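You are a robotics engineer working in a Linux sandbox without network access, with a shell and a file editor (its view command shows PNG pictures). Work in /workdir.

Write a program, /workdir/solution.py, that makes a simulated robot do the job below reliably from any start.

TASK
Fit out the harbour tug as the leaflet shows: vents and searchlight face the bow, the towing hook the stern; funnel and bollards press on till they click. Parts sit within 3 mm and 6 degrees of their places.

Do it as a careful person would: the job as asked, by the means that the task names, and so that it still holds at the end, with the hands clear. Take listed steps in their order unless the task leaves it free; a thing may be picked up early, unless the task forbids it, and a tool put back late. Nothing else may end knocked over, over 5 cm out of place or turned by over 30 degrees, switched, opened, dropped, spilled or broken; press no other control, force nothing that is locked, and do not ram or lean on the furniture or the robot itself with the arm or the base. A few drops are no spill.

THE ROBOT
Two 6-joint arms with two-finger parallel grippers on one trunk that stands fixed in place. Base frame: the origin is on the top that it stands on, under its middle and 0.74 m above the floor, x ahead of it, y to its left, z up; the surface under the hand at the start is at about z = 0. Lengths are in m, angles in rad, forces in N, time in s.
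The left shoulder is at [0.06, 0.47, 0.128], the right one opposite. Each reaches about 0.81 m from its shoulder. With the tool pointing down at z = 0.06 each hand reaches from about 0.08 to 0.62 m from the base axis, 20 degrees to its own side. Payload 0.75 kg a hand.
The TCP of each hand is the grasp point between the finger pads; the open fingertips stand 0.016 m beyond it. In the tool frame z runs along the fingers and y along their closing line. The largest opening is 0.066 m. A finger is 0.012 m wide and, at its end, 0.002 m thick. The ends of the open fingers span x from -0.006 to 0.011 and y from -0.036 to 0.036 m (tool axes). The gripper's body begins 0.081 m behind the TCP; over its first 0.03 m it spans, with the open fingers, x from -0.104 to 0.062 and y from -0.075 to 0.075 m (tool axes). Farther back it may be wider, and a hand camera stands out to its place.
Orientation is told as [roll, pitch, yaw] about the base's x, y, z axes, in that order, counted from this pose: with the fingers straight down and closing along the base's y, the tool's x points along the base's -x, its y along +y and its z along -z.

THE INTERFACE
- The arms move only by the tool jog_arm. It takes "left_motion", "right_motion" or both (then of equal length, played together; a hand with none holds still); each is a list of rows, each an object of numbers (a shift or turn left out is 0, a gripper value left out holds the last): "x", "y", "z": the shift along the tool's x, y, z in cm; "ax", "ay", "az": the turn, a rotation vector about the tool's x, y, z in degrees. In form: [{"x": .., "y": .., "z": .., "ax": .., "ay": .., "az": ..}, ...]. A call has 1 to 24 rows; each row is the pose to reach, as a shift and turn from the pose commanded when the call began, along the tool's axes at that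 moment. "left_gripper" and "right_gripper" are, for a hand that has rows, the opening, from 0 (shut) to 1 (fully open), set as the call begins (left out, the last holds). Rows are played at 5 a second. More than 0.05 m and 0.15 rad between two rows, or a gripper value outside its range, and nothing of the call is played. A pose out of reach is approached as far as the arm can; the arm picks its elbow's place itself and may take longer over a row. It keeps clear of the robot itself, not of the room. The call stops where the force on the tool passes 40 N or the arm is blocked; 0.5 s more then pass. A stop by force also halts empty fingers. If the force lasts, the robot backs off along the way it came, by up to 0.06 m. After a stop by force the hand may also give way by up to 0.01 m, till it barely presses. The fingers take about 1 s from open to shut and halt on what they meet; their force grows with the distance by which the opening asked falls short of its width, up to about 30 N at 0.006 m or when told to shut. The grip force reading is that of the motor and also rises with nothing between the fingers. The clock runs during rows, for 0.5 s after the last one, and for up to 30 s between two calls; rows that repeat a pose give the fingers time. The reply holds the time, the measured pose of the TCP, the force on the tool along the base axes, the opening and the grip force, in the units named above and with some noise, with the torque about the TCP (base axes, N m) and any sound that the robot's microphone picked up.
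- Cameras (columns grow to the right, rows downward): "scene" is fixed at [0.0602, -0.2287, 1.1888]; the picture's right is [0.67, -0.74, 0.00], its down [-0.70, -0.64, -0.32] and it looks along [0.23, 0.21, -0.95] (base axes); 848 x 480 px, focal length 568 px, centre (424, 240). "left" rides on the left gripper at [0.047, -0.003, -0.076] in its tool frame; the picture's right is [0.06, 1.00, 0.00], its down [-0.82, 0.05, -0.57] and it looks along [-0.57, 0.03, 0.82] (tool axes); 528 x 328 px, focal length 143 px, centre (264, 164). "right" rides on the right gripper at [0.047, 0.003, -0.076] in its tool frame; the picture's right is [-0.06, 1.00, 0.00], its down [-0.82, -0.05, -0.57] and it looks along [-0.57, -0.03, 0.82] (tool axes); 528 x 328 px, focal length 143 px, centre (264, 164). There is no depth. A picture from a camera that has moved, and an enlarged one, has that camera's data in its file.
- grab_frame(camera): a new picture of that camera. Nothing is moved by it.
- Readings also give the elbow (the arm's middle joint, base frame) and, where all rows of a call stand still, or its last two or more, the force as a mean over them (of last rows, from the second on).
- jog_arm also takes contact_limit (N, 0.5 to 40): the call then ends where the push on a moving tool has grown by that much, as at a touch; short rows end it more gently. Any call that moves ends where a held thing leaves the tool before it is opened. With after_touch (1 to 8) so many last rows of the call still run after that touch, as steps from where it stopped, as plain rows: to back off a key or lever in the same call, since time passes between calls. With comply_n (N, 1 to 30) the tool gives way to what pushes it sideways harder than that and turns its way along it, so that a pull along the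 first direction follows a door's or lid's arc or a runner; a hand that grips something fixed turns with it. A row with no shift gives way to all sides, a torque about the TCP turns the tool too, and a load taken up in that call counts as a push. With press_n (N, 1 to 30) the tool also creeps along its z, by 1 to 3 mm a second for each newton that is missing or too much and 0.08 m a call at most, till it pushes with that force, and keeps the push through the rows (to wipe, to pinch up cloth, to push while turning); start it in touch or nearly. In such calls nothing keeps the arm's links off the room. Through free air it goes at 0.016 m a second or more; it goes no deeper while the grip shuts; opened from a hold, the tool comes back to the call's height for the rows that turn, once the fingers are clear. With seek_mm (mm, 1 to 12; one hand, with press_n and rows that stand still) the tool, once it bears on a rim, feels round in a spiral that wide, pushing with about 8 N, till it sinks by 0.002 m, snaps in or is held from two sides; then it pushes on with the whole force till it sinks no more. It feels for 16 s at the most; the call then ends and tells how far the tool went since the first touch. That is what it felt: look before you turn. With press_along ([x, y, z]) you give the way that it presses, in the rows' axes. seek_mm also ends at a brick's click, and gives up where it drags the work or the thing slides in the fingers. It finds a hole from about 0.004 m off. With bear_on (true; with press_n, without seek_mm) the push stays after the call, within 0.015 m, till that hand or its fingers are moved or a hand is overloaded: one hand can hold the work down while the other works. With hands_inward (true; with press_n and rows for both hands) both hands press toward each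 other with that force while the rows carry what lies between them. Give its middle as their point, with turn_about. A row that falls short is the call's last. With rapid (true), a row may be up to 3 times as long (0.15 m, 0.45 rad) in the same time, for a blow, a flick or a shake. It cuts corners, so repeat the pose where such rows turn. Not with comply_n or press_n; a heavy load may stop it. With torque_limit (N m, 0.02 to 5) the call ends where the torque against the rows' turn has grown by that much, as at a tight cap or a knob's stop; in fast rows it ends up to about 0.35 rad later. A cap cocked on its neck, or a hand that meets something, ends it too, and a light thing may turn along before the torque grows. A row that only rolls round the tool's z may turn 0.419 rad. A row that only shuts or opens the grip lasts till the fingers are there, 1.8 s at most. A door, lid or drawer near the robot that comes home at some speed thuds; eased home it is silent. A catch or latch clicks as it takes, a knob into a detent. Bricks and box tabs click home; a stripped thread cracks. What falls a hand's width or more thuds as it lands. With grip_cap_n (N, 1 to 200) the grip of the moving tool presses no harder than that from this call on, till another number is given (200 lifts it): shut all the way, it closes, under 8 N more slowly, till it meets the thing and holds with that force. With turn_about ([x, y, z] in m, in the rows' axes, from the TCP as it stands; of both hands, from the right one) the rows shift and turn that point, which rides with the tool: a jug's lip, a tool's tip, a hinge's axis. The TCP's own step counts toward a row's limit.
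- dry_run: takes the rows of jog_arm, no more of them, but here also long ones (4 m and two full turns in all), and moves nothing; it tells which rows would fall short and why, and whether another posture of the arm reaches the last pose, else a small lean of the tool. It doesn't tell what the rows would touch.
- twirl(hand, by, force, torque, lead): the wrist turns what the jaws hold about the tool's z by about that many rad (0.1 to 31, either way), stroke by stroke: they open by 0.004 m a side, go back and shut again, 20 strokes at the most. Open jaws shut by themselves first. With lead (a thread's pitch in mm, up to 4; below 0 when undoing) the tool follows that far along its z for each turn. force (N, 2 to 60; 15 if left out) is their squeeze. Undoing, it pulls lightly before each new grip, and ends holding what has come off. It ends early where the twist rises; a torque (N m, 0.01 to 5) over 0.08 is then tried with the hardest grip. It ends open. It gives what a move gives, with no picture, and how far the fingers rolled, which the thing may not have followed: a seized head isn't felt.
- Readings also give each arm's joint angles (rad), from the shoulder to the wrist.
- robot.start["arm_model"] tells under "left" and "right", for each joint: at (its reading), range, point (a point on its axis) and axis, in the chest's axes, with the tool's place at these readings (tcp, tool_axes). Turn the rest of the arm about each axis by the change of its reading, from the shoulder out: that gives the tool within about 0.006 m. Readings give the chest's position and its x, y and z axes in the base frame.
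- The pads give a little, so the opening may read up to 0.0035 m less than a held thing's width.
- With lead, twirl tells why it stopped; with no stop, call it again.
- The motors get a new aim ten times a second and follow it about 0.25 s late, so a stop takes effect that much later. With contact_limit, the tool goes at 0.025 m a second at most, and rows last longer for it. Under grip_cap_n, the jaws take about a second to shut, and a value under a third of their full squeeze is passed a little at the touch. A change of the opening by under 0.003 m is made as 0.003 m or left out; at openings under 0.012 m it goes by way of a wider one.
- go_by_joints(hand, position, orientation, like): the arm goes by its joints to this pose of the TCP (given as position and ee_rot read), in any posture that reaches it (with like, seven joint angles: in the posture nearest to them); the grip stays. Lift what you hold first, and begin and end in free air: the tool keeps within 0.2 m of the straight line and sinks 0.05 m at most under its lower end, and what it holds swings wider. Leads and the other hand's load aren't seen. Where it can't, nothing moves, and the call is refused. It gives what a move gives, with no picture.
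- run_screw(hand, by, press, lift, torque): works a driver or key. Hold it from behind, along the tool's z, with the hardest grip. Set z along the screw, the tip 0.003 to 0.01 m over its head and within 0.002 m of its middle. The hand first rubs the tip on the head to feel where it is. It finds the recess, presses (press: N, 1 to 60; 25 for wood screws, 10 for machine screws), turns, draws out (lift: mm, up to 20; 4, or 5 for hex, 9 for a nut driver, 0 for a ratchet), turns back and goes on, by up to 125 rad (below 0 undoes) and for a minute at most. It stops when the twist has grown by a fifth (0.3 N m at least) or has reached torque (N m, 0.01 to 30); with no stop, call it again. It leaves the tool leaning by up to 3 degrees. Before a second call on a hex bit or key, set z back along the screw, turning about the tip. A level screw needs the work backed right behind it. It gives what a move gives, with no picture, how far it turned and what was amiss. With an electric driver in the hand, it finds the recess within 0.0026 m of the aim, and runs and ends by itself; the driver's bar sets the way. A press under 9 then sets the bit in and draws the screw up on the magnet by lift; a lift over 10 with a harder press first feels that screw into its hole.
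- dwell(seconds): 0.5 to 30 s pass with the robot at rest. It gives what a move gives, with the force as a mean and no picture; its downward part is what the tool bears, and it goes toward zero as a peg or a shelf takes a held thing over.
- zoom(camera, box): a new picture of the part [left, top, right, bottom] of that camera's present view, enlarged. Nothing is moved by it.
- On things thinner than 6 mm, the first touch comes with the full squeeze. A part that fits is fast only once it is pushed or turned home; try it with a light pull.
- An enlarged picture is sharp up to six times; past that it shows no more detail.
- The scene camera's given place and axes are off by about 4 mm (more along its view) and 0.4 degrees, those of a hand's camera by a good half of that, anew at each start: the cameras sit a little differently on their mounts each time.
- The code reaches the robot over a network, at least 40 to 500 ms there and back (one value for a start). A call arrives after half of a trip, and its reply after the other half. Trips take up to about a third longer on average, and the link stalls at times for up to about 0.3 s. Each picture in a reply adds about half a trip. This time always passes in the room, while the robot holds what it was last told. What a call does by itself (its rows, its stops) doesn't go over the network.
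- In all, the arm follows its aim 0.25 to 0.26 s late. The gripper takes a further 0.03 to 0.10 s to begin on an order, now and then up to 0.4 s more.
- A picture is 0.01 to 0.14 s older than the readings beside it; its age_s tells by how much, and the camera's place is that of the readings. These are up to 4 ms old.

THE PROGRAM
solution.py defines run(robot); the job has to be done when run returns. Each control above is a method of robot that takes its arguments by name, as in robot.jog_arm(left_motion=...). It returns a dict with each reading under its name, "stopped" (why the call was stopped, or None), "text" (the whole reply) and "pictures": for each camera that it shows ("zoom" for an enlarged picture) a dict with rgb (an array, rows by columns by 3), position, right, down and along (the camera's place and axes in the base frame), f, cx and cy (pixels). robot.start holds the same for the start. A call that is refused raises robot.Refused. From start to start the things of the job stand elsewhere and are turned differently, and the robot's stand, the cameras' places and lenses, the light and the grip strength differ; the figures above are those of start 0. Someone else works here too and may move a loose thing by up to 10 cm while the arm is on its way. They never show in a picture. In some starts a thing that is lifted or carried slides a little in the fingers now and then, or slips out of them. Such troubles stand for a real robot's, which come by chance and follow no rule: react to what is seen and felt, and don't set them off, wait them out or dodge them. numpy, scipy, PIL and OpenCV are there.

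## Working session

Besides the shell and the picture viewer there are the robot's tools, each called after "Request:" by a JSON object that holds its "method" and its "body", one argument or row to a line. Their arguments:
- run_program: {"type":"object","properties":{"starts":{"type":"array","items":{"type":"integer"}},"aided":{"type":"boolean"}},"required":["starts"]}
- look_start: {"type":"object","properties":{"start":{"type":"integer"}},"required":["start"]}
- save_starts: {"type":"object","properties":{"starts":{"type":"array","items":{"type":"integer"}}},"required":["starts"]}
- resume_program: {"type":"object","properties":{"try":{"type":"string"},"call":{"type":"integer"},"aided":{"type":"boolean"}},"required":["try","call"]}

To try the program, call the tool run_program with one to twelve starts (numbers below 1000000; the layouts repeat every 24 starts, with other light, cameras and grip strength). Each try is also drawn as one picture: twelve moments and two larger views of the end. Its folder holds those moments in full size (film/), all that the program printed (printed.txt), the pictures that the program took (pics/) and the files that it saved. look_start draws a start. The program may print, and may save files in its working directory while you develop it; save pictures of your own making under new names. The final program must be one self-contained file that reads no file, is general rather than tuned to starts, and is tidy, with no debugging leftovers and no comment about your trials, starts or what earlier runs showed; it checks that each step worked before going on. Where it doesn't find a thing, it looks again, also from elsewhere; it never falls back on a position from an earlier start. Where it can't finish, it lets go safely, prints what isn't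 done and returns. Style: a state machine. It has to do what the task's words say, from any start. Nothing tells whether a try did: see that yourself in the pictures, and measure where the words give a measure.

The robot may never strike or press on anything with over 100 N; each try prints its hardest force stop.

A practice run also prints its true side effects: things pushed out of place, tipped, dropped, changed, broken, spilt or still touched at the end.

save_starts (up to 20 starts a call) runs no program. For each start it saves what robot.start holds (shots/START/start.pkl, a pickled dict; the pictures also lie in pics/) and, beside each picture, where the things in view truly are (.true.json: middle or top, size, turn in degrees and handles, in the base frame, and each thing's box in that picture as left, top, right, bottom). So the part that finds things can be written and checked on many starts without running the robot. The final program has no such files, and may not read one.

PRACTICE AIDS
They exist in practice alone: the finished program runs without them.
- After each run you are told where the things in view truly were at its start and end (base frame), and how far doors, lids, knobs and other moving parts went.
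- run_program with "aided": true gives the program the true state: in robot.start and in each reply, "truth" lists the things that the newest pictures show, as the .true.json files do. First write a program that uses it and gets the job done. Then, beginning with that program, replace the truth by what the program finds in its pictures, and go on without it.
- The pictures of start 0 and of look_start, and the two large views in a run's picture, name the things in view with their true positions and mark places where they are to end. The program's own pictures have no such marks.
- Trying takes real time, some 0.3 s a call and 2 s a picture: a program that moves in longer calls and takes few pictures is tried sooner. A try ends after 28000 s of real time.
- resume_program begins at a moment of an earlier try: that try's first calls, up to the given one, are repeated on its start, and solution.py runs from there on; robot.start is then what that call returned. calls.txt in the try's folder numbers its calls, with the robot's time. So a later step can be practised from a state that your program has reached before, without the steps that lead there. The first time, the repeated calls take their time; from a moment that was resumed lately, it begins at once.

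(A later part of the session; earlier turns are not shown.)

View /workdir/t1.png

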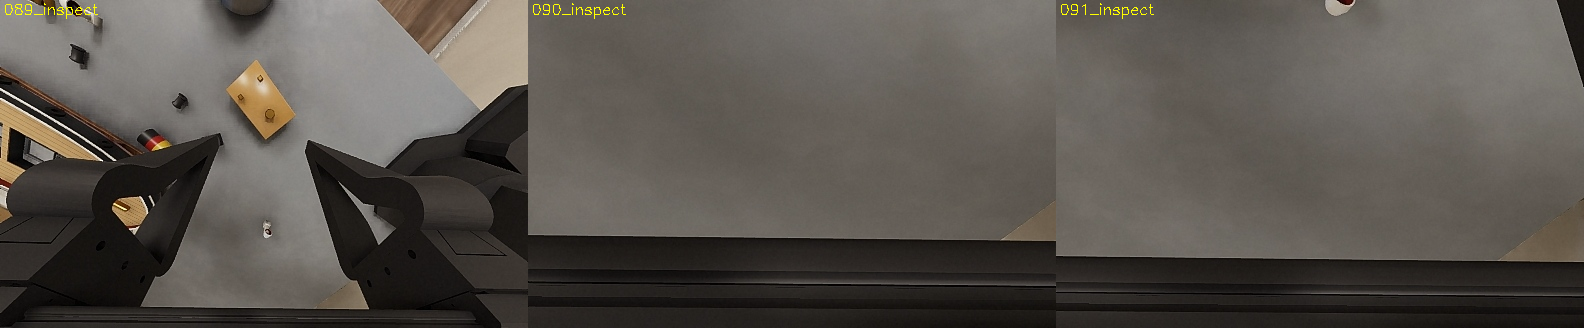

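```bash
cd /workdir && cat src/c_view.py | sed -n 1,110p; sed -n 165,204p src/d_things.py; cat src/f_rig.py
```

```text
# ---------------------------------------------------------------- pictures and fitting


class Camera:
    """The geometry of a picture: the camera's pose, and what blocks its sight, in some frame."""

    def __init__(self, picture, pose=None, blockers=()):
        self.f, self.centre = picture["f"], np.array([picture["cx"], picture["cy"]]) - 0.5
        self.shape = np.array(np.shape(picture["rgb"])[1::-1])
        self.told = camera_pose(picture)
        self.put(self.told if pose is None else pose, blockers)

    def put(self, pose, blockers=()):
        self.pose, self.blockers = pose, Cover(list(blockers))
        return self

    def pixels(self, points):
        """Pixel places of points in the camera's own frame."""
        return self.f * points[..., :2] / np.maximum(points[..., 2:], 1e-3) + self.centre

    def project(self, points):
        return self.pixels(apply(inverse(self.pose), points))

    def rays(self, pixels):
        flat = (np.asarray(pixels, float) - self.centre) / self.f
        return np.concatenate([flat, np.ones_like(flat[..., :1])], -1) @ self.pose[:3, :3].T

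    def on_level(self, pixels, z):
        rays = self.rays(pixels)
        return self.pose[:3, 3] + rays * (z - self.pose[2, 3]) / np.minimum(rays[..., 2:], -1e-3)

    def frames(self, points, border=4):
        """Which of the points lie within the picture."""
        local = apply(inverse(self.pose), points)
        at = self.pixels(local)
        return (local[:, 2] > 0.02) & (at > border).all(1) & (at < self.shape - 1 - border).all(1)

    def sees(self, points, margin=1.0 * MM, border=4):
        seen = self.frames(points, border)
        seen[seen] = ~self.blockers.hides(points[seen], self.pose[:3, 3], margin)
        return seen

    def outline(self, model, T, step, blocked=True):
        """The model's edge points that this view shows, with their places and normals in the picture."""
        local = inverse(self.pose) @ T
        found = model.outline(inverse(local)[:3, 3], step / self.f)
        keep = self.sees(apply(T, found[0])) if blocked else slice(None)
        points, way, weight, index = (part[keep] for part in found)
        at = self.pixels(apply(local, points))
        along = unit(self.pixels(apply(local, points + 0.1 * MM * way)) - at)
        return Trace(points, at, along[:, ::-1] * [1, -1], weight, model.edges[index, 15:], local)


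class View(Camera):
    """A picture, with the edges in it."""

    def __init__(self, picture, pose=None, blockers=()):
        super().__init__(picture, pose, blockers)
        self.rgb, self.fields = np.asarray(picture["rgb"]), {}
        self.image = cv2.GaussianBlur(self.rgb.astype(np.float32), (0, 0), 0.8)
        self.slope = [cv2.Sobel(self.image, cv2.CV_32F, dx, 1 - dx, scale=1 / 8) for dx in (1, 0)]
        self.level = cv2.GaussianBlur(self.image @ np.full(3, 1 / 3, np.float32), (0, 0), 2.5) + 25

    def crossings(self, trace, reach):
        """Offsets and strengths of the picture's edges along the normals of a trace."""
        steps = np.arange(-reach - 1, reach + 2, dtype=np.float32)
        grid = (trace.at[:, None] + steps[:, None] * trace.normal[:, None]).astype(np.float32)
        gx, gy, level = (cv2.remap(layer, grid, None, cv2.INTER_LINEAR, borderMode=cv2.BORDER_REPLICATE)
                         for layer in (*self.slope, self.level))
        nx, ny = (trace.normal[:, k, None, None].astype(np.float32) for k in (0, 1))
        rise = gx * nx + gy * ny
        toned = np.maximum((rise * trace.tone[:, None]).sum(2), 0)
        across = np.where(trace.tone.any(1)[:, None], toned, np.sqrt((rise ** 2).mean(2)))
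        along = np.sqrt(((gx * ny - gy * nx) ** 2).mean(2))
        a, b, c = across[:, :-2], across[:, 1:-1], across[:, 2:]
        offset = steps[1:-1] + np.clip(0.5 * (a - c) / np.minimum(a - 2 * b + c, -1e-6), -0.5, 0.5)
        contrast = np.maximum(b - 1.5 * along[:, 1:-1] - 0.3, 0) / level[:, 1:-1]
        strength = (b >= a) * (b > c) * contrast ** 2 / (contrast ** 2 + 0.02 ** 2)
        best = np.argsort(-strength, 1)[:, :5]
        return np.take_along_axis(offset, best, 1), np.take_along_axis(strength, best, 1)

    def edge_field(self, blur):
        """For eight directions, how well (in per cent) an edge of that direction is met within about blur pixels."""
        if not self.fields:
            gx, gy = self.slope
            thirds = np.full(3, 1 / 3, np.float32)
            c, s = (gx * gx - gy * gy) @ thirds, (2 * gx * gy) @ thirds
            size = np.sqrt(np.hypot(c, s))
            contrast = np.maximum(size - 0.8 * cv2.blur(size, (11, 11)) - 0.3, 0) / self.level
            strength = 100 * contrast ** 2 / (contrast ** 2 + 0.02 ** 2) / np.maximum(size ** 2, 1e-6)
            turns = np.arange(8, dtype=np.float32) * np.float32(np.pi / 4)
            self.fields[0] = [np.uint8(np.maximum(2 * (c * np.cos(a) + s * np.sin(a)) - size ** 2, 0) * strength + 0.5)
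                              for a in turns]
        if blur not in self.fields:
            disc = cv2.getStructuringElement(cv2.MORPH_ELLIPSE, (2 * (blur // 2) + 1,) * 2)
            self.fields[blur] = np.int8([cv2.GaussianBlur(cv2.dilate(layer, disc), (0, 0), 0.3 + blur / 3)
                                         for layer in self.fields[0]])
        return self.fields[blur]

    def look_up(self, layers, which, points):
        """Values of picture layers at points (x, y, z) of the camera's frame; 0 outside the picture."""
        x, y, z = points
        scale = np.float32(self.f) / np.maximum(z, 1e-3)
        column, row = ((flat * scale + np.float32(middle + 0.5)).astype(np.int32) for flat, middle in zip((x, y), self.centre))
        width, height = map(int, self.shape)
        inside = (column >= 0) & (column < width) & (row >= 0) & (row < height)
        return layers.take(np.int32(which) * (width * height) + row * width + column, mode="clip") * inside

    def edge_scores(self, trace, moves, blur):

def funnel(diameter=32, band=34, band_top=46, height=62, bore=14.6):
    bands = ((0, band, "yellow"), (band, band_top, "red"), (band_top, height, "black"))
    return Model([turned([(low, diameter), (high, diameter)], colour, sides=28) for low, high, colour in bands],
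                 [drawn_lines(oval(0, bore), -UP, crease=0.5)])


def cowl_vent(foot=13, height=13, neck=9.6, axle=34.3, tip=-6.1, back=-4.1, narrow=9.7, middle=1.8, belly=15.6, front=8.1,
              mouth=17.1, throat=14.9):
    cowl = [(tip, 0.5), (back, narrow), (middle, belly), (front, mouth)]
    return Model([block(foot, foot, 0, height, "white", 1), turned([(height, neck), (axle, neck)], "white", sides=14, crease=0),
                  turned(cowl, "white", place=along_x(axle), crease=0),
                  turned([(front - 0.5, throat), (front + 0.1, throat)], "maroon", place=along_x(axle))])


def bollard(diameter=15, flange=2, foot=3.5, shaft=11.9, neck=15.5, brim=20, height=22, cap=15, crown=9.6, bore=6.6):
    return Model([turned([(0, diameter), (flange, diameter), (foot, shaft)], "black", sides=24, crease=0.7),
                  turned([(foot, shaft), (neck, shaft)], "black", sides=24, seams=(0, 1)),
                  turned([(neck, shaft), (brim, cap), (height, crown)], "black", sides=24, seams=(0,))],
                 [drawn_lines(oval(0, bore), -UP, crease=2.0, tone=[0.58] * 3)])


def finger_solids(opening):
    """The fingers in the tool frame: blade, shank and carriage of each."""
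    sections = ((16.3, -1.7, 8.5, 0, 0.8), (-19.2, -14.4, 15.6, 3.5, 13.2), (-45, -23, 26, 5, 24), (-81, -26, 29, 2, 41))
    solids = []
    for side in (1, -1):
        rings = [oblong(z, front - back, thick, (front + back) / 2, side * (opening / MM / 2 + inset + thick / 2))
                 for z, back, front, inset, thick in sections]
        solids += [Solid(rings[k:k + 2], crease=0.3) for k in range(3)]
    return solids


def finger_model(opening):
    solids = finger_solids(opening)
    model = Model(solids[::3], bulk=solids[1:3] + solids[4:])
    model.edges[(model.edges[:, 2] < 0) & (model.edges[:, 5] < 0), 13:15] = 0
    return model



# ---------------------------------------------------------------- the robot and what it gets wrong

SAGGING = [1, 2, 4]


class Errors:
    """A running estimate of the joints' offsets and sag, the cameras' mounts and the hull's place."""

    BLOCKS = {"left": slice(0, 21), "right": slice(21, 42), "scene": slice(42, 48), "hull": slice(48, 54)}

    def __init__(self, arms):
        self.arms = arms
        joints = [0.02, 0.012, 0.015, 0.04, 0.025, 0.045]
        arm = np.r_[joints, 0.001, 0.002, 0.004, 3 * MM, 3 * MM, 2 * MM, 0.003, 0.003, 0.001, [2.3 * MM] * 3, [0.2 * DEG] * 3]
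        scene = np.r_[4 * MM, 4 * MM, 8 * MM, [0.45 * DEG] * 3]
        hull = np.r_[30 * MM, 30 * MM, 0.3 * MM, 0.03 * DEG, 0.03 * DEG, 4 * DEG]
        self.values, self.cov = np.zeros(54), np.diag(np.r_[arm, arm, scene, hull] ** 2)

    def of(self, name):
        return self.values[self.BLOCKS[name]]

    def of_joints(self, arm, q):
        values = self.of(arm.side)
        return values[:6] + arm.chain.weight(q) * (values[6:9] @ np.eye(6)[SAGGING])

    def of_mount(self, arm):
        return self.of(arm.side)[15:]

    def learn(self, reach, doubt, twist, left):
        """Takes in a fit: reach tells how the errors move the fitted pose, doubt and left its covariances."""
        gain = self.cov @ reach.T @ np.linalg.inv(doubt)
        self.values = self.values + gain @ twist
        self.cov = self.cov - gain @ (doubt - left) @ gain.T
        for side, arm in self.arms.items():
            arm.chain.base = arm.motors.base @ from_twist(self.of(side)[9:15])


class Shot:
    """A picture, with what the arm read when it was taken."""

    def __init__(self, rig, camera, picture):
        self.rig, self.camera, self.picture, self.view = rig, camera, picture, View(picture)
        self.arm = rig.arms.get(camera)
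        self.postures = {arm: (arm.joints(), arm.opening()) for arm in rig.arms.values() if arm is not self.arm}
        if self.arm:
            self.told, self.opening = self.arm.told_joints(), self.arm.opening()

    def tool(self):
        return self.arm.chain.pose(self.told + self.rig.errors.of_joints(self.arm, self.told))

    def pose(self):
        if self.arm:
            return self.tool() @ self.arm.lens()
        return self.view.told @ from_twist(self.rig.errors.of("scene"))

    def sight(self):
        return Camera(self.picture, self.pose())

    def reach(self, T):
        """How the errors move a thing at the pose T, as this picture shows it, in the thing's own frame."""
        reach = np.zeros((6, len(self.rig.errors.values)))
        block = reach[:, Errors.BLOCKS[self.camera]]
        block[:, -6:] = -adjoint(inverse(T) @ self.pose())
        if self.arm:
            joints = -adjoint(inverse(T) @ frame(self.tool()[:3, 3])) @ self.arm.chain.jacobian(self.told)
            block[:, :6], block[:, 6:9] = joints, (joints * self.arm.chain.weight(self.told))[:, SAGGING]
            block[:, 9:15] = -adjoint(inverse(T) @ self.arm.chain.base)
        return reach

    def wobble(self, T):
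        """The doubt about a thing's pose that no error accounts for."""
        if not self.arm:
            return spread(0.3, 0.05)
        carry = adjoint(inverse(T) @ self.tool())
        return carry @ spread(0.35, 0.12) @ carry.T

    def doubt(self, T):
        reach = self.reach(T)
        return reach @ self.rig.errors.cov @ reach.T + self.wobble(T)


class Rig:
    """The robot with its latest readings; the listener is told whether each sound was one of snapping on or popping off."""

    def __init__(self, robot, listener):
        self.robot, self.listener, self.reading = robot, listener, dict(robot.start)
        self.arms = {side: Arm(self, side) for side in SIDES}
        self.errors = Errors(self.arms)
        self.wide = {name: {key: value for key, value in picture.items() if key != "rgb"}
                     for name, picture in robot.start["pictures"].items()}
        self.shapes = {name: np.array(np.shape(picture["rgb"])[1::-1]) for name, picture in robot.start["pictures"].items()}

    def call(self, control, **arguments):
        try:
            reply = getattr(self.robot, control)(**arguments)
        except self.robot.Refused as refusal:
            raise Trouble(f"{control} was refused: {refusal}") from refusal
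        if "pictures" not in reply or not reply["pictures"]:
            self.reading.update(reply)
        for sound in re.findall("snap|click|pop", " ".join(re.findall("^heard.*", reply["text"], re.MULTILINE))):
            self.listener(sound != "pop")
        return reply

    def eye(self, camera):
        if camera in self.arms:
            return self.arms[camera].pose() @ self.arms[camera].lens()
        return camera_pose(self.wide[camera]) @ from_twist(self.errors.of("scene"))

    def shoot(self, camera, points=None, border=0.0, most=6.0):
        """Takes a picture, enlarged to show the points with a border (m) round them."""
        shape, lens = self.shapes[camera], self.wide[camera]
        if points is not None:
            local = apply(inverse(self.eye(camera)), points)
            scale = lens["f"] / np.maximum(local[:, 2:], 0.02)
            at = local[:, :2] * scale + [lens["cx"], lens["cy"]]
            low, high = np.clip((at - border * scale).min(0), 0, shape), np.clip((at + border * scale).max(0), 0, shape)
            share = max(((high - low) / shape).max(), 1 / most)
            if share < 0.95:
                return self.zoom(camera, (low + high) / 2, share)
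        return Shot(self, camera, self.call("grab_frame", camera=camera)["pictures"][camera])

    def zoom(self, camera, middle, share):
        shape = self.shapes[camera]
        corner = np.clip(middle - share * shape / 2, 0, (1 - share) * shape)
        box = np.r_[corner, np.minimum(corner + share * shape, shape)]
        return Shot(self, camera, self.call("zoom", camera=camera, box=box.tolist())["pictures"]["zoom"])
```

```bash
cd /workdir && cat runs/051_start3181/events.txt | cut -c1-200; grep -E "^ *[0-9.]+ [a-z_]+ @" runs/051_start3181/log.txt | awk '{print $1,$2,$3,$4,$5}' | awk 'BEGIN{p=0}{n=substr($3,2)+0; if(n-p>25) print prev, "->", n-p; p=n; prev=$0}'; awk '{print $2,$3}' runs/051_start3181/calls.txt | head -3;  grep -E "approach @" runs/051_start3181/log.txt | cut -c1-140
```

```text
561s    click False bollard F 29
598s TROUBLE press bollard stopped in row 12 (left hand): the force on the tool passed its limit at 44 N (the readings are from after the stop); the commanded pose is now the measured one
1.0 s
1.8 s
3.4 s
 113.7 approach @132 drive motor right w21 [0d o14 c0.4 sk0|0d o14 c0.0] seat [233.  76.  14.]
 148.4 approach @159 ballast weight right w26 [1d o14 c0.0 sk0|0d o14 c0.0] seat [  38. -264.   11.]
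 179.9 approach @184 battery pack right w19 [1d o15 c0.0 sk0|0d o15 c0.0] seat [ 496. -203.   15.]
 204.8 approach @206 radio receiver right w22 [1d o14 c0.0 sk0|0d o14 c0.0] seat [ 278. -527.   11.]
 233.4 approach @239 lifeboat left w25 [8d o14 c2.4 sk0|8d o14 c0.1] stage [484.  42.  14.]
 282.0 approach @265 towing post left w14 [22d o14 c2.1 sk0|22d o14 c0.5] stage [524.  93.  15.]
 316.9 approach @287 bollard left w12 [51d o12 c16.0 side sk21|38d o15 c1.3] stage [454. -32.   7.]
 345.9 approach @306 engine casing right w58 [8d o8 c0.7 sk0|8d o8 c0.2] seat [131. 118.  23.]
 388.7 approach @341 deckhouse right w58 [1d o8 c0.0 sk0|0d o8 c0.0] seat [ 431. -503.   26.]
 426.4 approach @372 bollard left w12 [0d o14 c0.0 sk0|0d o14 c0.2] seat [ 30. 200.  11.]
 475.7 approach @414 bollard left w12 [0d o14 c0.0 sk0|0d o14 c0.0] stage [204.   2.   7.]
 501.7 approach @433 bollard left w12 [52d o14 c3.4 sk0|38d o15 c1.6] seat [110. 100.   7.]
 611.1 approach @512 bollard right w12 [22d o20 c2.9 sk14|22d o15 c1.0] stage [ 404. -358.    7.]
 648.1 approach @532 bollard right w12 [38d o15 c2.1 sk0|52d o6 c4.0] seat [170. -40.   7.]
 655.7 approach @535 bollard right w12 [38d o15 c3.2 sk0|52d o6 c4.0] seat [174. -45.   6.]
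 692.2 approach @569 bollard right w12 [8d o14 c0.1 sk0|8d o14 c0.2] stage [ 236. -160.    8.]
 717.4 approach @587 bollard right w12 [38d o15 c2.1 sk0|53d o10 c4.6] seat [170. -40.   7.]
 811.2 approach @686 bollard right w12 [37d o15 c2.9 sk0|53d o10 c4.6] seat [170. -40.   7.]
 926.9 approach @821 bollard right w12 [38d o15 c2.9 sk0|53d o10 c4.6] seat [170. -40.   7.]
1053.2 approach @972 bollard right w12 [37d o15 c2.9 sk0|53d o10 c4.6] seat [170. -40.   7.]
1115.8 approach @1037 bollard right w12 [38d o15 c2.9 sk0|53d o10 c4.6] seat [170. -40.   7.]
1230.5 approach @1173 bollard right w12 [38d o15 c2.9 sk0|53d o10 c4.6] seat [170. -40.   7.]
1268.9 approach @1207 bollard right w12 [38d o15 c2.9 sk0|53d o10 c4.6] seat [170. -40.   7.]
1395.4 approach @1363 anchor winch right w28 [38d o14 c2.2 sk0|37d o14 c1.2] seat [ 183. -386.   14.]
1429.6 approach @1390 lifeboat left w25 [7d o14 c0.1 sk0|8d o14 c0.1] seat [450. 260.  13.]
1459.5 approach @1415 towing post left w14 [15d o14 c0.3 sk0|15d o14 c1.0] seat [270. 160.  15.]
1484.5 approach @1437 cowl vent right w13 [0d o22 c0.2 sk0|0d o14 c0.7] seat [ 175. -147.   21.]
1519.5 approach @1466 cowl vent left w9 [22d o25 c0.5 sk0|23d o17 c1.5] seat [329. 264.  22.]
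1548.9 approach @1491 funnel right w32 [37d o5 c5.0 sk0|68d o14 c3.5] seat [292.   7.  16.]
1615.7 approach @1533 wheelhouse right w44 [1d o14 c0.0 sk0|0d o14 c0.0] seat [  52. -161.   20.]
1645.1 approach @1565 wheelhouse roof right w54 [0d o12 c0.6 sk0|0d o12 c0.0] seat [ 527. -285.   10.]
1674.6 approach @1595 searchlight right w15 [0d o14 c0.0 sk0|0d o14 c0.0] seat [ 197. -214.   14.]
1708.7 approach @1625 mast right w7 [0d o22 c0.0 sk0|0d o14 c0.0] seat [ 538. -406.   66.]
```

```bash
cd /workdir && W=170 dev/lg.sh 051_start3181 715 930 'hull surprise|fingers' | head -120; cat src/k_hand.py
```

```text
 716.2       move [ 0.5  0.8  0.1  0.4  0.1 -0.1]  
 717.4       move [ 0.3 -0.7  0.3  0.2  0.  -0. ]  
 717.4 choose @587
 717.4 plan_move @587
 717.4 approach @587 bollard right w12 [38d o15 c2.1 sk0|53d o10 c4.6] seat [170. -40.   7.]
 724.5    #215 confirm bollard sup0.71 n128 tint0.83 sh1.00 s81 [-1.  -1.6 -1.5 -0.1  0.   0.5]
 724.5 pick @590
 725.5       move [ 1.2  0.7 -0.1 -0.  -0.1 -0.3]  
 726.7       move [0.8 1.2 0.1 0.1 0.  0.1]  
 727.7       move [ 1.2 -0.4  0.4 -0.2  0.1 -0.1]  
 731.6    grasp True bollard w 13.3 of 12.0
 732.6       move [-0.6 -0.5 -1.   0.  -0.2 -0.1]  
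 732.6 carry @596
 739.6 align @598
 739.6    #216 grip sup0.76 n153 tint0.36 sh0.94 s36 [-1.8 -0.   0.5 -0.1 -0.2 -0.2] w 13.3
 739.6    ground [ 0.2  0.2  0.7  0.1  0.1 -0.1]
 739.6 insert @600
 740.8       move [ 1.7 -1.1 -0.6  0.   0.  -0. ]  
 741.6       move [ 0.8  1.2 -0.1 -0.1  0.  -0. ]  
 742.4       move [ 1.1  0.3  1.3 -0.1 -0.1 -0.1]  
 743.5       move [ 0.1  0.2  1.3  0.2 -0.5  0.1] push 2 [-0.1, -0.8, 10.6]
 743.5    bear 2.5 left 1.3 at [ 0.2  0.2  3.8  0.2 -0.5  0.1]
 744.9       move [ 0.1  0.4  3.4  0.8 -0.9  0.4] push 5 [-2.1, -0.7, 18.3]
 744.9    bear 5.0 left 3.4 at [ 0.5  0.8  3.6  1.  -1.3  0.5]
 744.9    #218 grip sup0.76 n160 tint0.35 sh0.93 s37 [-0.1  0.   0.1 -0.2 -0.7 -0.3] w 13.3
 746.2       move [ 0.8  0.1  0.9 -0.4  0.2 -0.1]  
 746.2    TRY bollard False 1 [ 1.4  0.7 13.1  0.1 -1.7  0.6] rise 13.4 lean 53
 746.2    #219 grip sup0.76 n160 tint0.37 sh0.93 s38 [-0.  -0.   0.   0.2  0.1 -0.1] w 13.3
 746.2 insert @608
 747.4       move [-0.3 -1.2 -1.4  0.1 -0.  -0. ]  
 748.4       move [ 0.1 -0.5 -0.7 -0.1  0.2 -0. ]  
 749.5       move [ 0.2  0.3  1.8  0.4 -0.6  0.3] push 2 [0.6, -1.2, 12.3]
 749.5    bear 2.5 left 1.8 at [ 0.1 -0.1  4.2  0.4 -0.6  0.3]
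 750.9       move [ 0.   0.1  3.9  0.8 -0.9  0.4] push 5 [-4.1, -3.1, 18.4]
 750.9    bear 5.0 left 3.9 at [ 0.3  0.2  4.   1.2 -1.5  0.6]
 750.9    #220 grip sup0.77 n148 tint0.37 sh0.93 s36 [ 0.1  0.   0.2 -0.2  1.5 -0.1] w 13.3
 752.0       move [-1.5 -0.8  0.8  0.1  0.3  0.2]  
 752.0    TRY bollard False 2 [-1.3 -0.1 13.3  2.8 -1.   0.8] rise 13.8 lean 55
 752.0    #221 grip sup0.75 n159 tint0.38 sh0.92 s37 [-0.   0.1  0.  -0.6  0.8 -0.7] w 13.3
 752.0 insert @615
 752.9       move [-0.4 -0.   0.3  0.2 -0.3 -0.1]  
 754.1       move [ 1.2  0.9  1.4 -0.  -0.5  0.1] push 2 [2.2, -1.1, 9.0]
 754.1    bear 2.5 left 1.4 at [ 0.3  0.6  3.8 -0.  -0.5  0.1]
 755.5       move [ 0.1 -0.   3.6  0.7 -0.5  0.6] push 5 [-13.2, -5.1, 18.1]
 755.5    bear 5.0 left 3.6 at [ 0.5  0.8  3.7  0.7 -1.   0.7]
 755.5    #222 grip sup0.72 n157 tint0.38 sh0.92 s34 [ 0.  -0.  -0.1  0.  -0.4  0.3] w 13.3
 756.6       move [ 1.6  0.6 -1.3 -0.2  0.   0.3]  
 756.6    TRY bollard False 3 [ 2.   1.1 10.8  0.  -0.9  0.9] rise 10.9 lean 51
 756.6    #223 grip sup0.75 n162 tint0.40 sh0.91 s38 [ 0.2 -0.  -0.5 -0.3  0.7 -0.1] w 13.3
 756.6 insert @621
 757.5       move [ 0.8 -0.2  0.9 -0.  -0.3  0.1]  
 758.4       move [ 1.3  0.2  0.3  0.  -0.4 -0.1]  
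 759.1       move [-0.2  0.4  1.1  0.2  0.2  0. ]  
 760.1       move [-0.1  0.5  4.9  0.5 -0.2  0. ] push 2 [-1.3, -3.0, 16.0]
 760.1    bear 2.5 left 4.9 at [-1.   0.1  7.4  0.5 -0.2  0. ]
 761.1       move [-0.7  0.  -1.  -0.2 -0.1 -0. ]  
 761.1    TRY bollard False 4 [-1.7  0.1 11.   0.3 -0.3 -0. ] rise 11.1 lean 51
 761.1    #224 grip sup0.77 n153 tint0.37 sh0.93 s37 [-0.1 -0.   0.2  0.5 -1.6  0.5] w 13.3
 761.1 insert @627
 762.0       move [-0.3  0.4 -0.9 -0.2  0.1  0.2]  
 763.0       move [-0.1  1.1  1.7  0.5 -0.6  0.1] push 2 [0.5, 0.0, 10.6]
 763.0    bear 2.5 left 1.7 at [ 0.2 -0.   4.1  0.5 -0.6  0.1]
 764.4       move [ 0.1  0.5  3.7  0.9 -0.8  0.3] push 5 [0.3, -3.7, 19.5]
 764.4    bear 5.0 left 3.7 at [ 0.5  0.7  3.9  1.5 -1.4  0.4]
 764.4    #225 grip sup0.74 n149 tint0.41 sh0.93 s36 [ 0.  -0.   0.2 -0.1  0.7  0. ] w 13.3
 765.5       move [ 0.1 -0.2  0.4 -0.1  0.   0.1]  
 765.5    TRY bollard False 5 [ 0.6  0.7 12.7  2.1 -1.2  0.4] rise 13.1 lean 53
 765.5    #226 grip sup0.78 n151 tint0.38 sh0.93 s38 [-0.   0.   0.   0.   0.1  0.1] w 13.3
 765.5 insert @633
 766.4       move [ 1.   0.4  0.7  0.1 -0.  -0.1]  
 767.2       move [ 1.2  0.2  1.   0.  -0.2 -0.1]  
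 768.0       move [ 0.3  0.4  0.3  0.  -0.1 -0.1]  
 768.9       move [ 0.9  0.   4.2  0.7 -0.1 -0.4] push 2 [-4.5, -2.4, 14.4]
 768.9    bear 2.5 left 4.2 at [ 1.  -1.2  6.7  0.7 -0.1 -0.4]
 769.9       move [ 0.6 -0.3 -0.1 -0.1 -0.  -0.3]  
 769.9    TRY bollard False 6 [ 1.6 -1.6 12.1  0.6 -0.1 -0.8] rise 12.2 lean 52
 769.9    #227 grip sup0.78 n161 tint0.40 sh0.93 s41 [ 0.2 -0.3 -0.2  1.6 -0.1  1.9] w 13.3
 771.0       move [ 0.3  0.4 -0.1  0.   0.   0.4]  
 771.8 carry @641
 772.8 align @642
 772.8    #228 grip sup0.77 n161 tint0.40 sh0.93 s40 [ 0.1 -0.1 -0.1  0.3  0.2  0.4] w 13.3
 772.8    ground [ 0.3  0.   0.4  0.   0.  -0.1]
 772.8 insert @644
 774.2       move [-1.2  0.5 -1.8  0.  -0.   0.1]  
 775.0       move [-0.5 -0.  -0.8  0.1 -0.1  0. ]  
 776.2       move [ 0.8  0.   4.6  0.8 -0.5 -0.2] push 2 [0.1, -3.0, 15.8]
 776.2    bear 2.5 left 4.6 at [ 0.2 -1.2  7.1  0.8 -0.5 -0.2]
 777.2       move [ 1.2 -0.1  0.5 -0.2  0.1  0. ]  
 777.2    TRY bollard False 7 [ 1.3 -1.4 12.6  0.6 -0.4 -0.2] rise 12.7 lean 52
 777.2    #230 grip sup0.77 n163 tint0.40 sh0.93 s40 [ 0.  -0.  -0.1  0.3 -0.1  0.3] w 13.3
 777.2 insert @649
 778.2       move [ 0.3 -0.3  1.3  0.1 -0.1  0. ]  
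 779.3       move [-0.1 -0.3  1.5  0.5 -0.5  0.3] push 2 [-3.1, -2.5, 13.3]
 779.3    bear 2.5 left 1.5 at [-0.5  1.6  4.   0.5 -0.5  0.3]
 780.7       move [ 0.1 -0.   3.6  0.7 -0.8  0.5] push 5 [-4.1, -3.8, 20.1]
 780.7    bear 5.0 left 3.6 at [-0.3  1.7  3.8  1.2 -1.3  0.8]
 780.7    #231 grip sup0.81 n176 tint0.36 sh0.94 s45 [-0.1  0.  -0.4 -0.1 -3.  -0.3] w 13.3
 781.8       move [-0.   0.6 -1.8 -0.1 -0.  -0.2]  
 781.8    TRY bollard False 8 [ 0.   1.4 10.6 -1.7 -2.4  0.6] rise 11.0 lean 52
 781.8    #232 grip sup0.75 n174 tint0.37 sh0.94 s40 [-0.   0.   0.   0.1 -0.  -0.1] w 13.3
 781.8 insert @655
 782.7       move [ 0.7 -0.5 -0.5 -0.1 -0.2  0. ]  
 783.5       move [ 0.3 -0.1 -0.   0.2  0.1 -0.1]  
 784.7       move [ 0.3 -0.1  4.8  0.8 -0.6 -0. ] push 2 [-0.6, -2.0, 15.0]
 784.7    bear 2.5 left 4.8 at [-0.8 -1.1  7.3  0.8 -0.6 -0. ]
 785.7       move [-1.3 -0.4 -0.  -0.1  0.   0.1]  
 785.7    TRY bollard False 9 [-2.1 -1.5 12.1  0.7 -0.5  0.1] rise 12.2 lean 55
 785.7    #233 grip sup0.75 n174 tint0.37 sh0.94 s40 [ 0.1 -0.  -0.1  0.  -0.1  0. ] w 13.3
 785.7 insert @660
 786.6       move [-0.9 -1.7 -1.1 -0.1  0.2 -0.2]  
 787.4       move [ 0.5 -0.7 -0.9  0.1  0.1 -0.1]  
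 788.3       move [ 0.1 -0.2  0.2  0.   0.1 -0.2]  
 789.4       move [ 2.4  0.3  4.5  0.7  0.2 -0.5] push 2 [-5.9, -4.0, 17.0]
 789.4    bear 2.5 left 4.5 at [ 4.2  1.3  7.1  0.7  0.2 -0.5]
 790.4       move [ 2.2  0.7 -0.8 -0.2 -0.  -0.2]  
 790.4    TRY bollard False 10 [ 6.4  1.9 11.3  0.5  0.1 -0.7] rise 11.4 lean 55
 790.4    #234 grip sup0.73 n176 tint0.37 sh0.95 s39 [ 0.2 -0.1 -0.2  0.8 -0.9  1.1] w 13.6
 790.4 insert @666
 791.3       move [ 0.5  0.6 -0.3 -0.1  0.2  0.2]  
 792.1       move [-0.   0.5 -0.4 -0.1  0.2  0.1]  

# ---------------------------------------------------------------- handling a part

GENTLE_GRIP, MOST_TURN = 7, 4.2 * DEG


def in_tool(grip, shift, turn):
    """The covariance of a held part's pose from deviations (mm, degrees) along and about the axes at the pads."""
    carry = adjoint(inverse(grip) @ PAD)
    return carry @ spread(shift, turn) @ carry.T


def go(arm, target, pace=0.02, **options):
    stopped = arm.slide(target, pace, **options)
    if stopped:
        raise Trouble(stopped)


def ease_to(arm, target, within, tries):
    """Takes the tool straight to a pose, and corrects what it misses by along the base's axes."""
    for _ in range(tries):
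        go(arm, target, 0.012)
        if (np.abs(arm.pose()[:3, 3] - target[:3, 3]) < np.array(within) * MM).all():
            break


def go_above(site, access, shift, opening=None):
    travel(site, access.arm, access.arm.chain.solve(shifted(access.tool, shift))[0], opening)


def back_off(site, arm):
    """Takes a hand that was stopped into free air by the roomiest way."""
    here, room, choices = arm.pose(), Room(site.solids()), []
    arm.adrift = False
    for way in (UP, unit(UP - here[:3, 2]), -here[:3, 2]):
        if arm.straight(here, shifted(here, 0.05 * way)) is not None:
            tools = frames(here[:3, 3] + np.outer([0.01, 0.02, 0.035, 0.05], way), here[:3, :3])
            choices.append((room.for_hand(tools, arm.opening()).sum(), way))
    if choices and here[2, 3] < 0.28:
        arm.slide(shifted(here, 0.05 * max(choices, key=lambda choice: choice[0])[1]))
    arm.take_up()
    if arm.aim_guessed:
        park(site, arm)


def holds(arm, width):
    return abs(arm.opening() - width + 0.5 * MM) < max(4 * MM, 0.12 * width) and arm.opening() > 2.5 * MM


def is_empty(arm, width):
    return arm.opening() < max(min(width - 6 * MM, 0.5 * width), 2.5 * MM)


def grasp(access, thing, width):
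    """Closes the fingers on a part; tells whether they hold it."""
    arm = access.arm
    if abs(arm.opening() - access.opening) > 1.5 * MM:
        arm.set_fingers(access.opening)
    go(arm, shifted(access.tool, 0.012 * unit(access.empty)))
    go(arm, access.tool, 0.012)
    short = arm.pose()[:3, 3] - access.tool[:3, 3]
    if short @ unit(access.empty) > 7 * MM:
        return False
    if (np.abs(short) > [1.5 * MM, 1.5 * MM, 1.2 * MM]).any():
        ease_to(arm, access.tool, (1.5, 1.5, 1.2), 2)
    for _ in range(2):
        if apply(arm.pose(), hand_at(access.opening))[:, 2].min() < 5 * MM and arm.pushes_down() > 8:
            go(arm, shifted(arm.pose(), 1.5 * MM * UP))
    missed = to_twist(inverse(access.tool @ PAD) @ arm.pose() @ PAD) * [1, 0, 1, 0, 1, 0]
    arm.set_fingers(0.0, GENTLE_GRIP)
    arm.set_fingers(0.0)
    thing.grip = PAD @ inverse(from_twist(missed)) @ inverse(PAD) @ access.grip
    return holds(arm, width)


def study_grip(site, arm):
    """Finds in a picture how the part sits in the fingers; gives the fit, or None if it can't be made out."""
    thing = arm.load
    shot = site.rig.shoot(arm.side, apply(arm.pose() @ thing.grip, thing.model.box), 0.012)
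    search, best = Search(site, shot, [thing]), None

    def fit_near(grip, shift, turn):
        cov = in_tool(grip, shift, turn)
        return search.judge(thing.kind, locate(thing.model, search.view, shot.tool() @ grip, cov, 3.0, 3000))

    for margin, *doubt in ((0.0, (0.7, 0.4, 0.7), (1, 1.5, 1)), (0.04, (3, 0.6, 3), (2, 9, 2)), (0.1, (5, 1, 5), (6, 20, 6))):
        if not best or best.support < 0.55 or margin < 0.1:
            fit = fit_near(thing.grip, *doubt)
            fit.traced -= 50 * gap(shot.tool() @ thing.grip, fit.pose)[1]
            best = fit if not best or fit.support > best.support + margin and fit.traced > best.traced else best
    for swing in (45, -45, 80, -80):
        if best.support < 0.62:
            fit = fit_near(PAD @ frame(axes=rot_y(swing * DEG)) @ inverse(PAD) @ thing.grip, (3, 0.6, 3), (2, 10, 2))
            best = fit if fit.support > max(best.support, 0.4) + 0.15 and fit.score > 1.5 * best.score + 10 else best
    if best.support < 0.42:
        return None
    thing.grip = inverse(shot.tool()) @ best.pose
    return best


def study_ground(site, arm, slot):
    """Where pictures show a slot to be, by the hull and by the part that bears the slot."""
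    hull = site.learn_from_hull(site.rig.zoom(arm.side, np.array([264, 110]), 0.67))
    seen = np.eye(4) if hull is None else hull @ inverse(site.hull())
    if slot.bearer:
        bearer = slot.bearer.thing
        search, T = Search(site, site.rig.shoot(arm.side, bearer.corners(), 0.008), [bearer]), seen @ bearer.pose
        doubt = level_doubt(T, 1.3, 0.4, 0.3, 1) + search.shot.wobble(T)
        fit = search.judge(bearer.kind, locate(bearer.model, search.view, T, doubt, 3.0, 1500))
        if fit.support > 0.55 and fit.shown > 0.25 and gap(T, fit.pose)[0] < (1 + 6 * fit.shown) * MM:
            return fit.pose @ slot.place
        if fit.support < 0.4 < fit.shown:
            site.doubt_fitted()
    return seen @ site.place_of(slot)


def bear_down(arm, target, force, pace=0.01, rest=0):
    """Lowers the tool toward a pose and pushes down with a force; tells how far above the pose it stays."""
    path = arm.straight(arm.pose(), target)
    if path is None:
        raise Trouble("the way leaves the arm's reach")
    stopped = arm.follow(np.r_[path, path[-1:]], pace, push=-force * UP, rest=rest)
    if stopped:
        raise Trouble(stopped)
    return arm.pose()[2, 3] - target[2, 3]


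def touch_top(arm, slot, tool):
    """Sets the shut fingertips on a part, again if they land so far off its middle that they would cock it."""
    for _ in range(3):
        ease_to(arm, shifted(tool, (slot.kind.entry + 3 * MM) * UP), (0.8, 0.8, 1.5), 3)
        bear_down(arm, tool, 4.0)
        if slot.clicked or np.linalg.norm((arm.pose() - tool)[:2, 3]) < 1.5 * MM:
            break


def press_home(arm, slot, most):
    """Pushes straight down, harder each time, till a click is heard or the force reads as high as it may."""
    here, force = arm.pose(), 9
    while force < (34 if slot.kind.clicks else 14) and not slot.clicked and arm.pushes_down() < most:
        bear_down(arm, frame([*here[:2, 3], arm.pose()[2, 3] - 0.5 * MM], here[:3, :3]), force, 0.012, 2)
        force += 4 if arm.pushes_down() < 27 else 2


def rise_over(seat, pose, model):
    """How far the highest corner of a part's underside stands above its seat."""
    return apply(inverse(seat) @ pose, model.box[::2])[:, 2].max()


class Hunch:
    """Where, beside the place that the pictures gave, a seat may truly lie."""

    STEP, CATCH = 0.25 * MM, 1.1 * MM

    def __init__(self):
        self.offsets = np.stack(np.meshgrid(*[np.arange(-20, 21) * self.STEP] * 2, [0.0], indexing="ij"), -1)[:, :, 0]
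        squares = (self.offsets ** 2).sum(-1)
        self.odds = np.exp(-0.5 * squares / (0.8 * MM) ** 2) + 0.04 * np.exp(-0.5 * squares / (2 * MM) ** 2)

    def best(self):
        return self.offsets.reshape(-1, 3)[cv2.GaussianBlur(self.odds, (0, 0), 0.7 * self.CATCH / self.STEP).argmax()]

    def rule_out(self, offset):
        self.odds *= 1 - 0.85 / (1 + (np.linalg.norm((self.offsets - offset)[..., :2], axis=-1) / self.CATCH) ** 6)


def try_seat(site, arm, slot, seat, hunch, force):
    """Lowers the held part once where its seat most likely is; tells whether it went all the way down."""
    thing, entry = arm.load, arm.load.kind.entry
    tool = shifted(seat, hunch.best()) @ inverse(thing.grip)
    ease_to(arm, shifted(tool, (entry + 3.5 * MM) * UP), (0.6, 0.6, 1.5), 3)
    left = bear_down(arm, shifted(tool, max(0.3 * entry, entry - 6 * MM) * UP), 2.5)
    offset, sank = (arm.pose() @ thing.grip - seat)[:3, 3], left < min(0.7 * entry, 6 * MM) - 2.6 * MM
    if sank:
        here = arm.pose()
        bear_down(arm, frame([*here[:2, 3], tool[2, 3]], here[:3, :3]), force, rest=2 * thing.kind.clicks)
        study_grip(site, arm)
        if slot.clicked or rise_over(seat, arm.pose() @ thing.grip, thing.model) < min(0.45 * entry, 3.5 * MM):
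            return True
    hunch.rule_out(offset)
    here = arm.pose()
    go(arm, shifted(here, (entry + 4 * MM - apply(inverse(seat) @ here @ thing.grip, thing.model.box)[:, 2].min()) * UP))
    return False


def take_up_play(arm, home):
    """Eases a seated part toward its place on the hull, so that the play of stacked joints doesn't add up."""
    off = (home - arm.pose() @ arm.load.grip)[:3, 3] * [1, 1, 0]
    if np.linalg.norm(off) > 1.2 * MM:
        tool = shifted(arm.pose(), np.clip(off, -2 * MM, 2 * MM))
        ease_to(arm, shifted(tool, 1.5 * MM * UP), (0.6, 0.6, 1.2), 3)
        bear_down(arm, tool, 3.0)


def misplacement(kind, seat, pose):
    """The shift and the angle by which a part is off its seat, allowing for its equal turns."""
    low = np.minimum(kind.model.centre, [np.inf, np.inf, 0.02])
    shift = apply(pose, low) - apply(seat, low)
    if kind.turns == ROUND:
        return shift, np.arccos(min(seat[:3, 2] @ pose[:3, 2], 1))
    return shift, min(gap(seat @ equal, pose)[1] for equal in kind.equals)


def mishaps(kind):
    """The ways in which a part may have missed its seat: raised, on a rim, or turned on its stud; and the doubt about each."""
    yield frame(0.4 * kind.entry * UP), (1.5, 0.4 * kind.entry / MM, 4.0, 4.0)
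    if kind.entry < 6 * MM:
        for way in spin(2, np.arange(4) * np.pi / 2)[:, :, 0]:
            length = np.abs(way) @ kind.model.size
            edge, tilt = frame(-length / 2 * way), from_twist(np.r_[0, 0, 0, 4 * MM / length * np.cross(way, UP)])
            yield shifted(edge @ tilt @ inverse(edge), 1.5 * MM * way), (1.2, 0.6, 1.5, 2.0)
    elif kind.turns < ROUND and kind.model.size[0] < 0.03:
        for turn in (6 * DEG, -6 * DEG):
            yield frame(axes=rot_z(turn)), (0.5, 0.3, 0.5, 2.0)


def study_seated(site, shot, thing, seat):
    """Fits a part at its seat and about it; gives the best fit, which tells whether the part is in its place."""
    search, kind, fits = Search(site, shot, [thing]), thing.kind, []
    for mishap, doubt in [(np.eye(4), (0.5, 0.3, 0.5, 2.0)), *mishaps(kind)]:
        T = seat @ mishap
        fits.append(search.judge(kind, locate(kind.model, search.view, T, level_doubt(T, *doubt) + shot.wobble(T), 3.0, 2500)))
    needed = fits[0].support + (0.12 if fits[0].support > 0.6 else 0.04)
    best = max((fit for fit in fits if fit.support > needed and fit.traced > fits[0].traced),
               key=lambda fit: fit.support, default=fits[0])
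    search.vote(thing, seat, level_doubt(seat, 1, 0.5, 1, 2))
    shift, turn = misplacement(kind, seat, best.pose)
    sight = unit(apply(seat, kind.model.centre) - shot.pose()[:3, 3])
    across, along = np.linalg.norm(np.cross(shift, sight)), abs(shift @ sight)
    near = across < np.clip(0.3 * kind.entry, 1.7 * MM, 2.4 * MM) and along < 3.5 * MM and turn < MOST_TURN
    best.seated = best.support > 0.5 and near and thing.votes.argmax() == 0
    return best


def on_its_stud(kind, seat, pose):
    """Whether a part has entered its seat the right way round, so that a push can take it home."""
    shift, turn = misplacement(kind, seat, pose)
    tilt = np.arccos(min(seat[:3, 2] @ pose[:3, 2], 1))
    on_the_rim = tilt > (12 if kind.entry > 6 * MM else 5.5) * DEG or shift[2] > kind.entry - MM
    return not on_the_rim and np.linalg.norm(shift[:2]) < 3 * MM and turn < np.hypot(tilt, 0.8 * MOST_TURN)


def seen_aslant(site, arm, thing):
    """Whether a hand's camera has a clear, slanting view of a part from where it is."""
    camera = Camera({**site.rig.wide[arm.side], "rgb": np.empty(site.rig.shapes[arm.side][::-1])}, site.rig.eye(arm.side),
                    site.solids([thing]) + [(solid, arm.pose()) for solid in finger_solids(arm.opening())])
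    sight = thing.middle() - camera.pose[:3, 3]
    return (np.linalg.norm(sight) < 0.25 and unit(sight)[2] > -0.85 and unit(sight) @ camera.pose[:3, 2] > 0.75
            and camera.sees(thing.skin()).mean() > 0.7)
```

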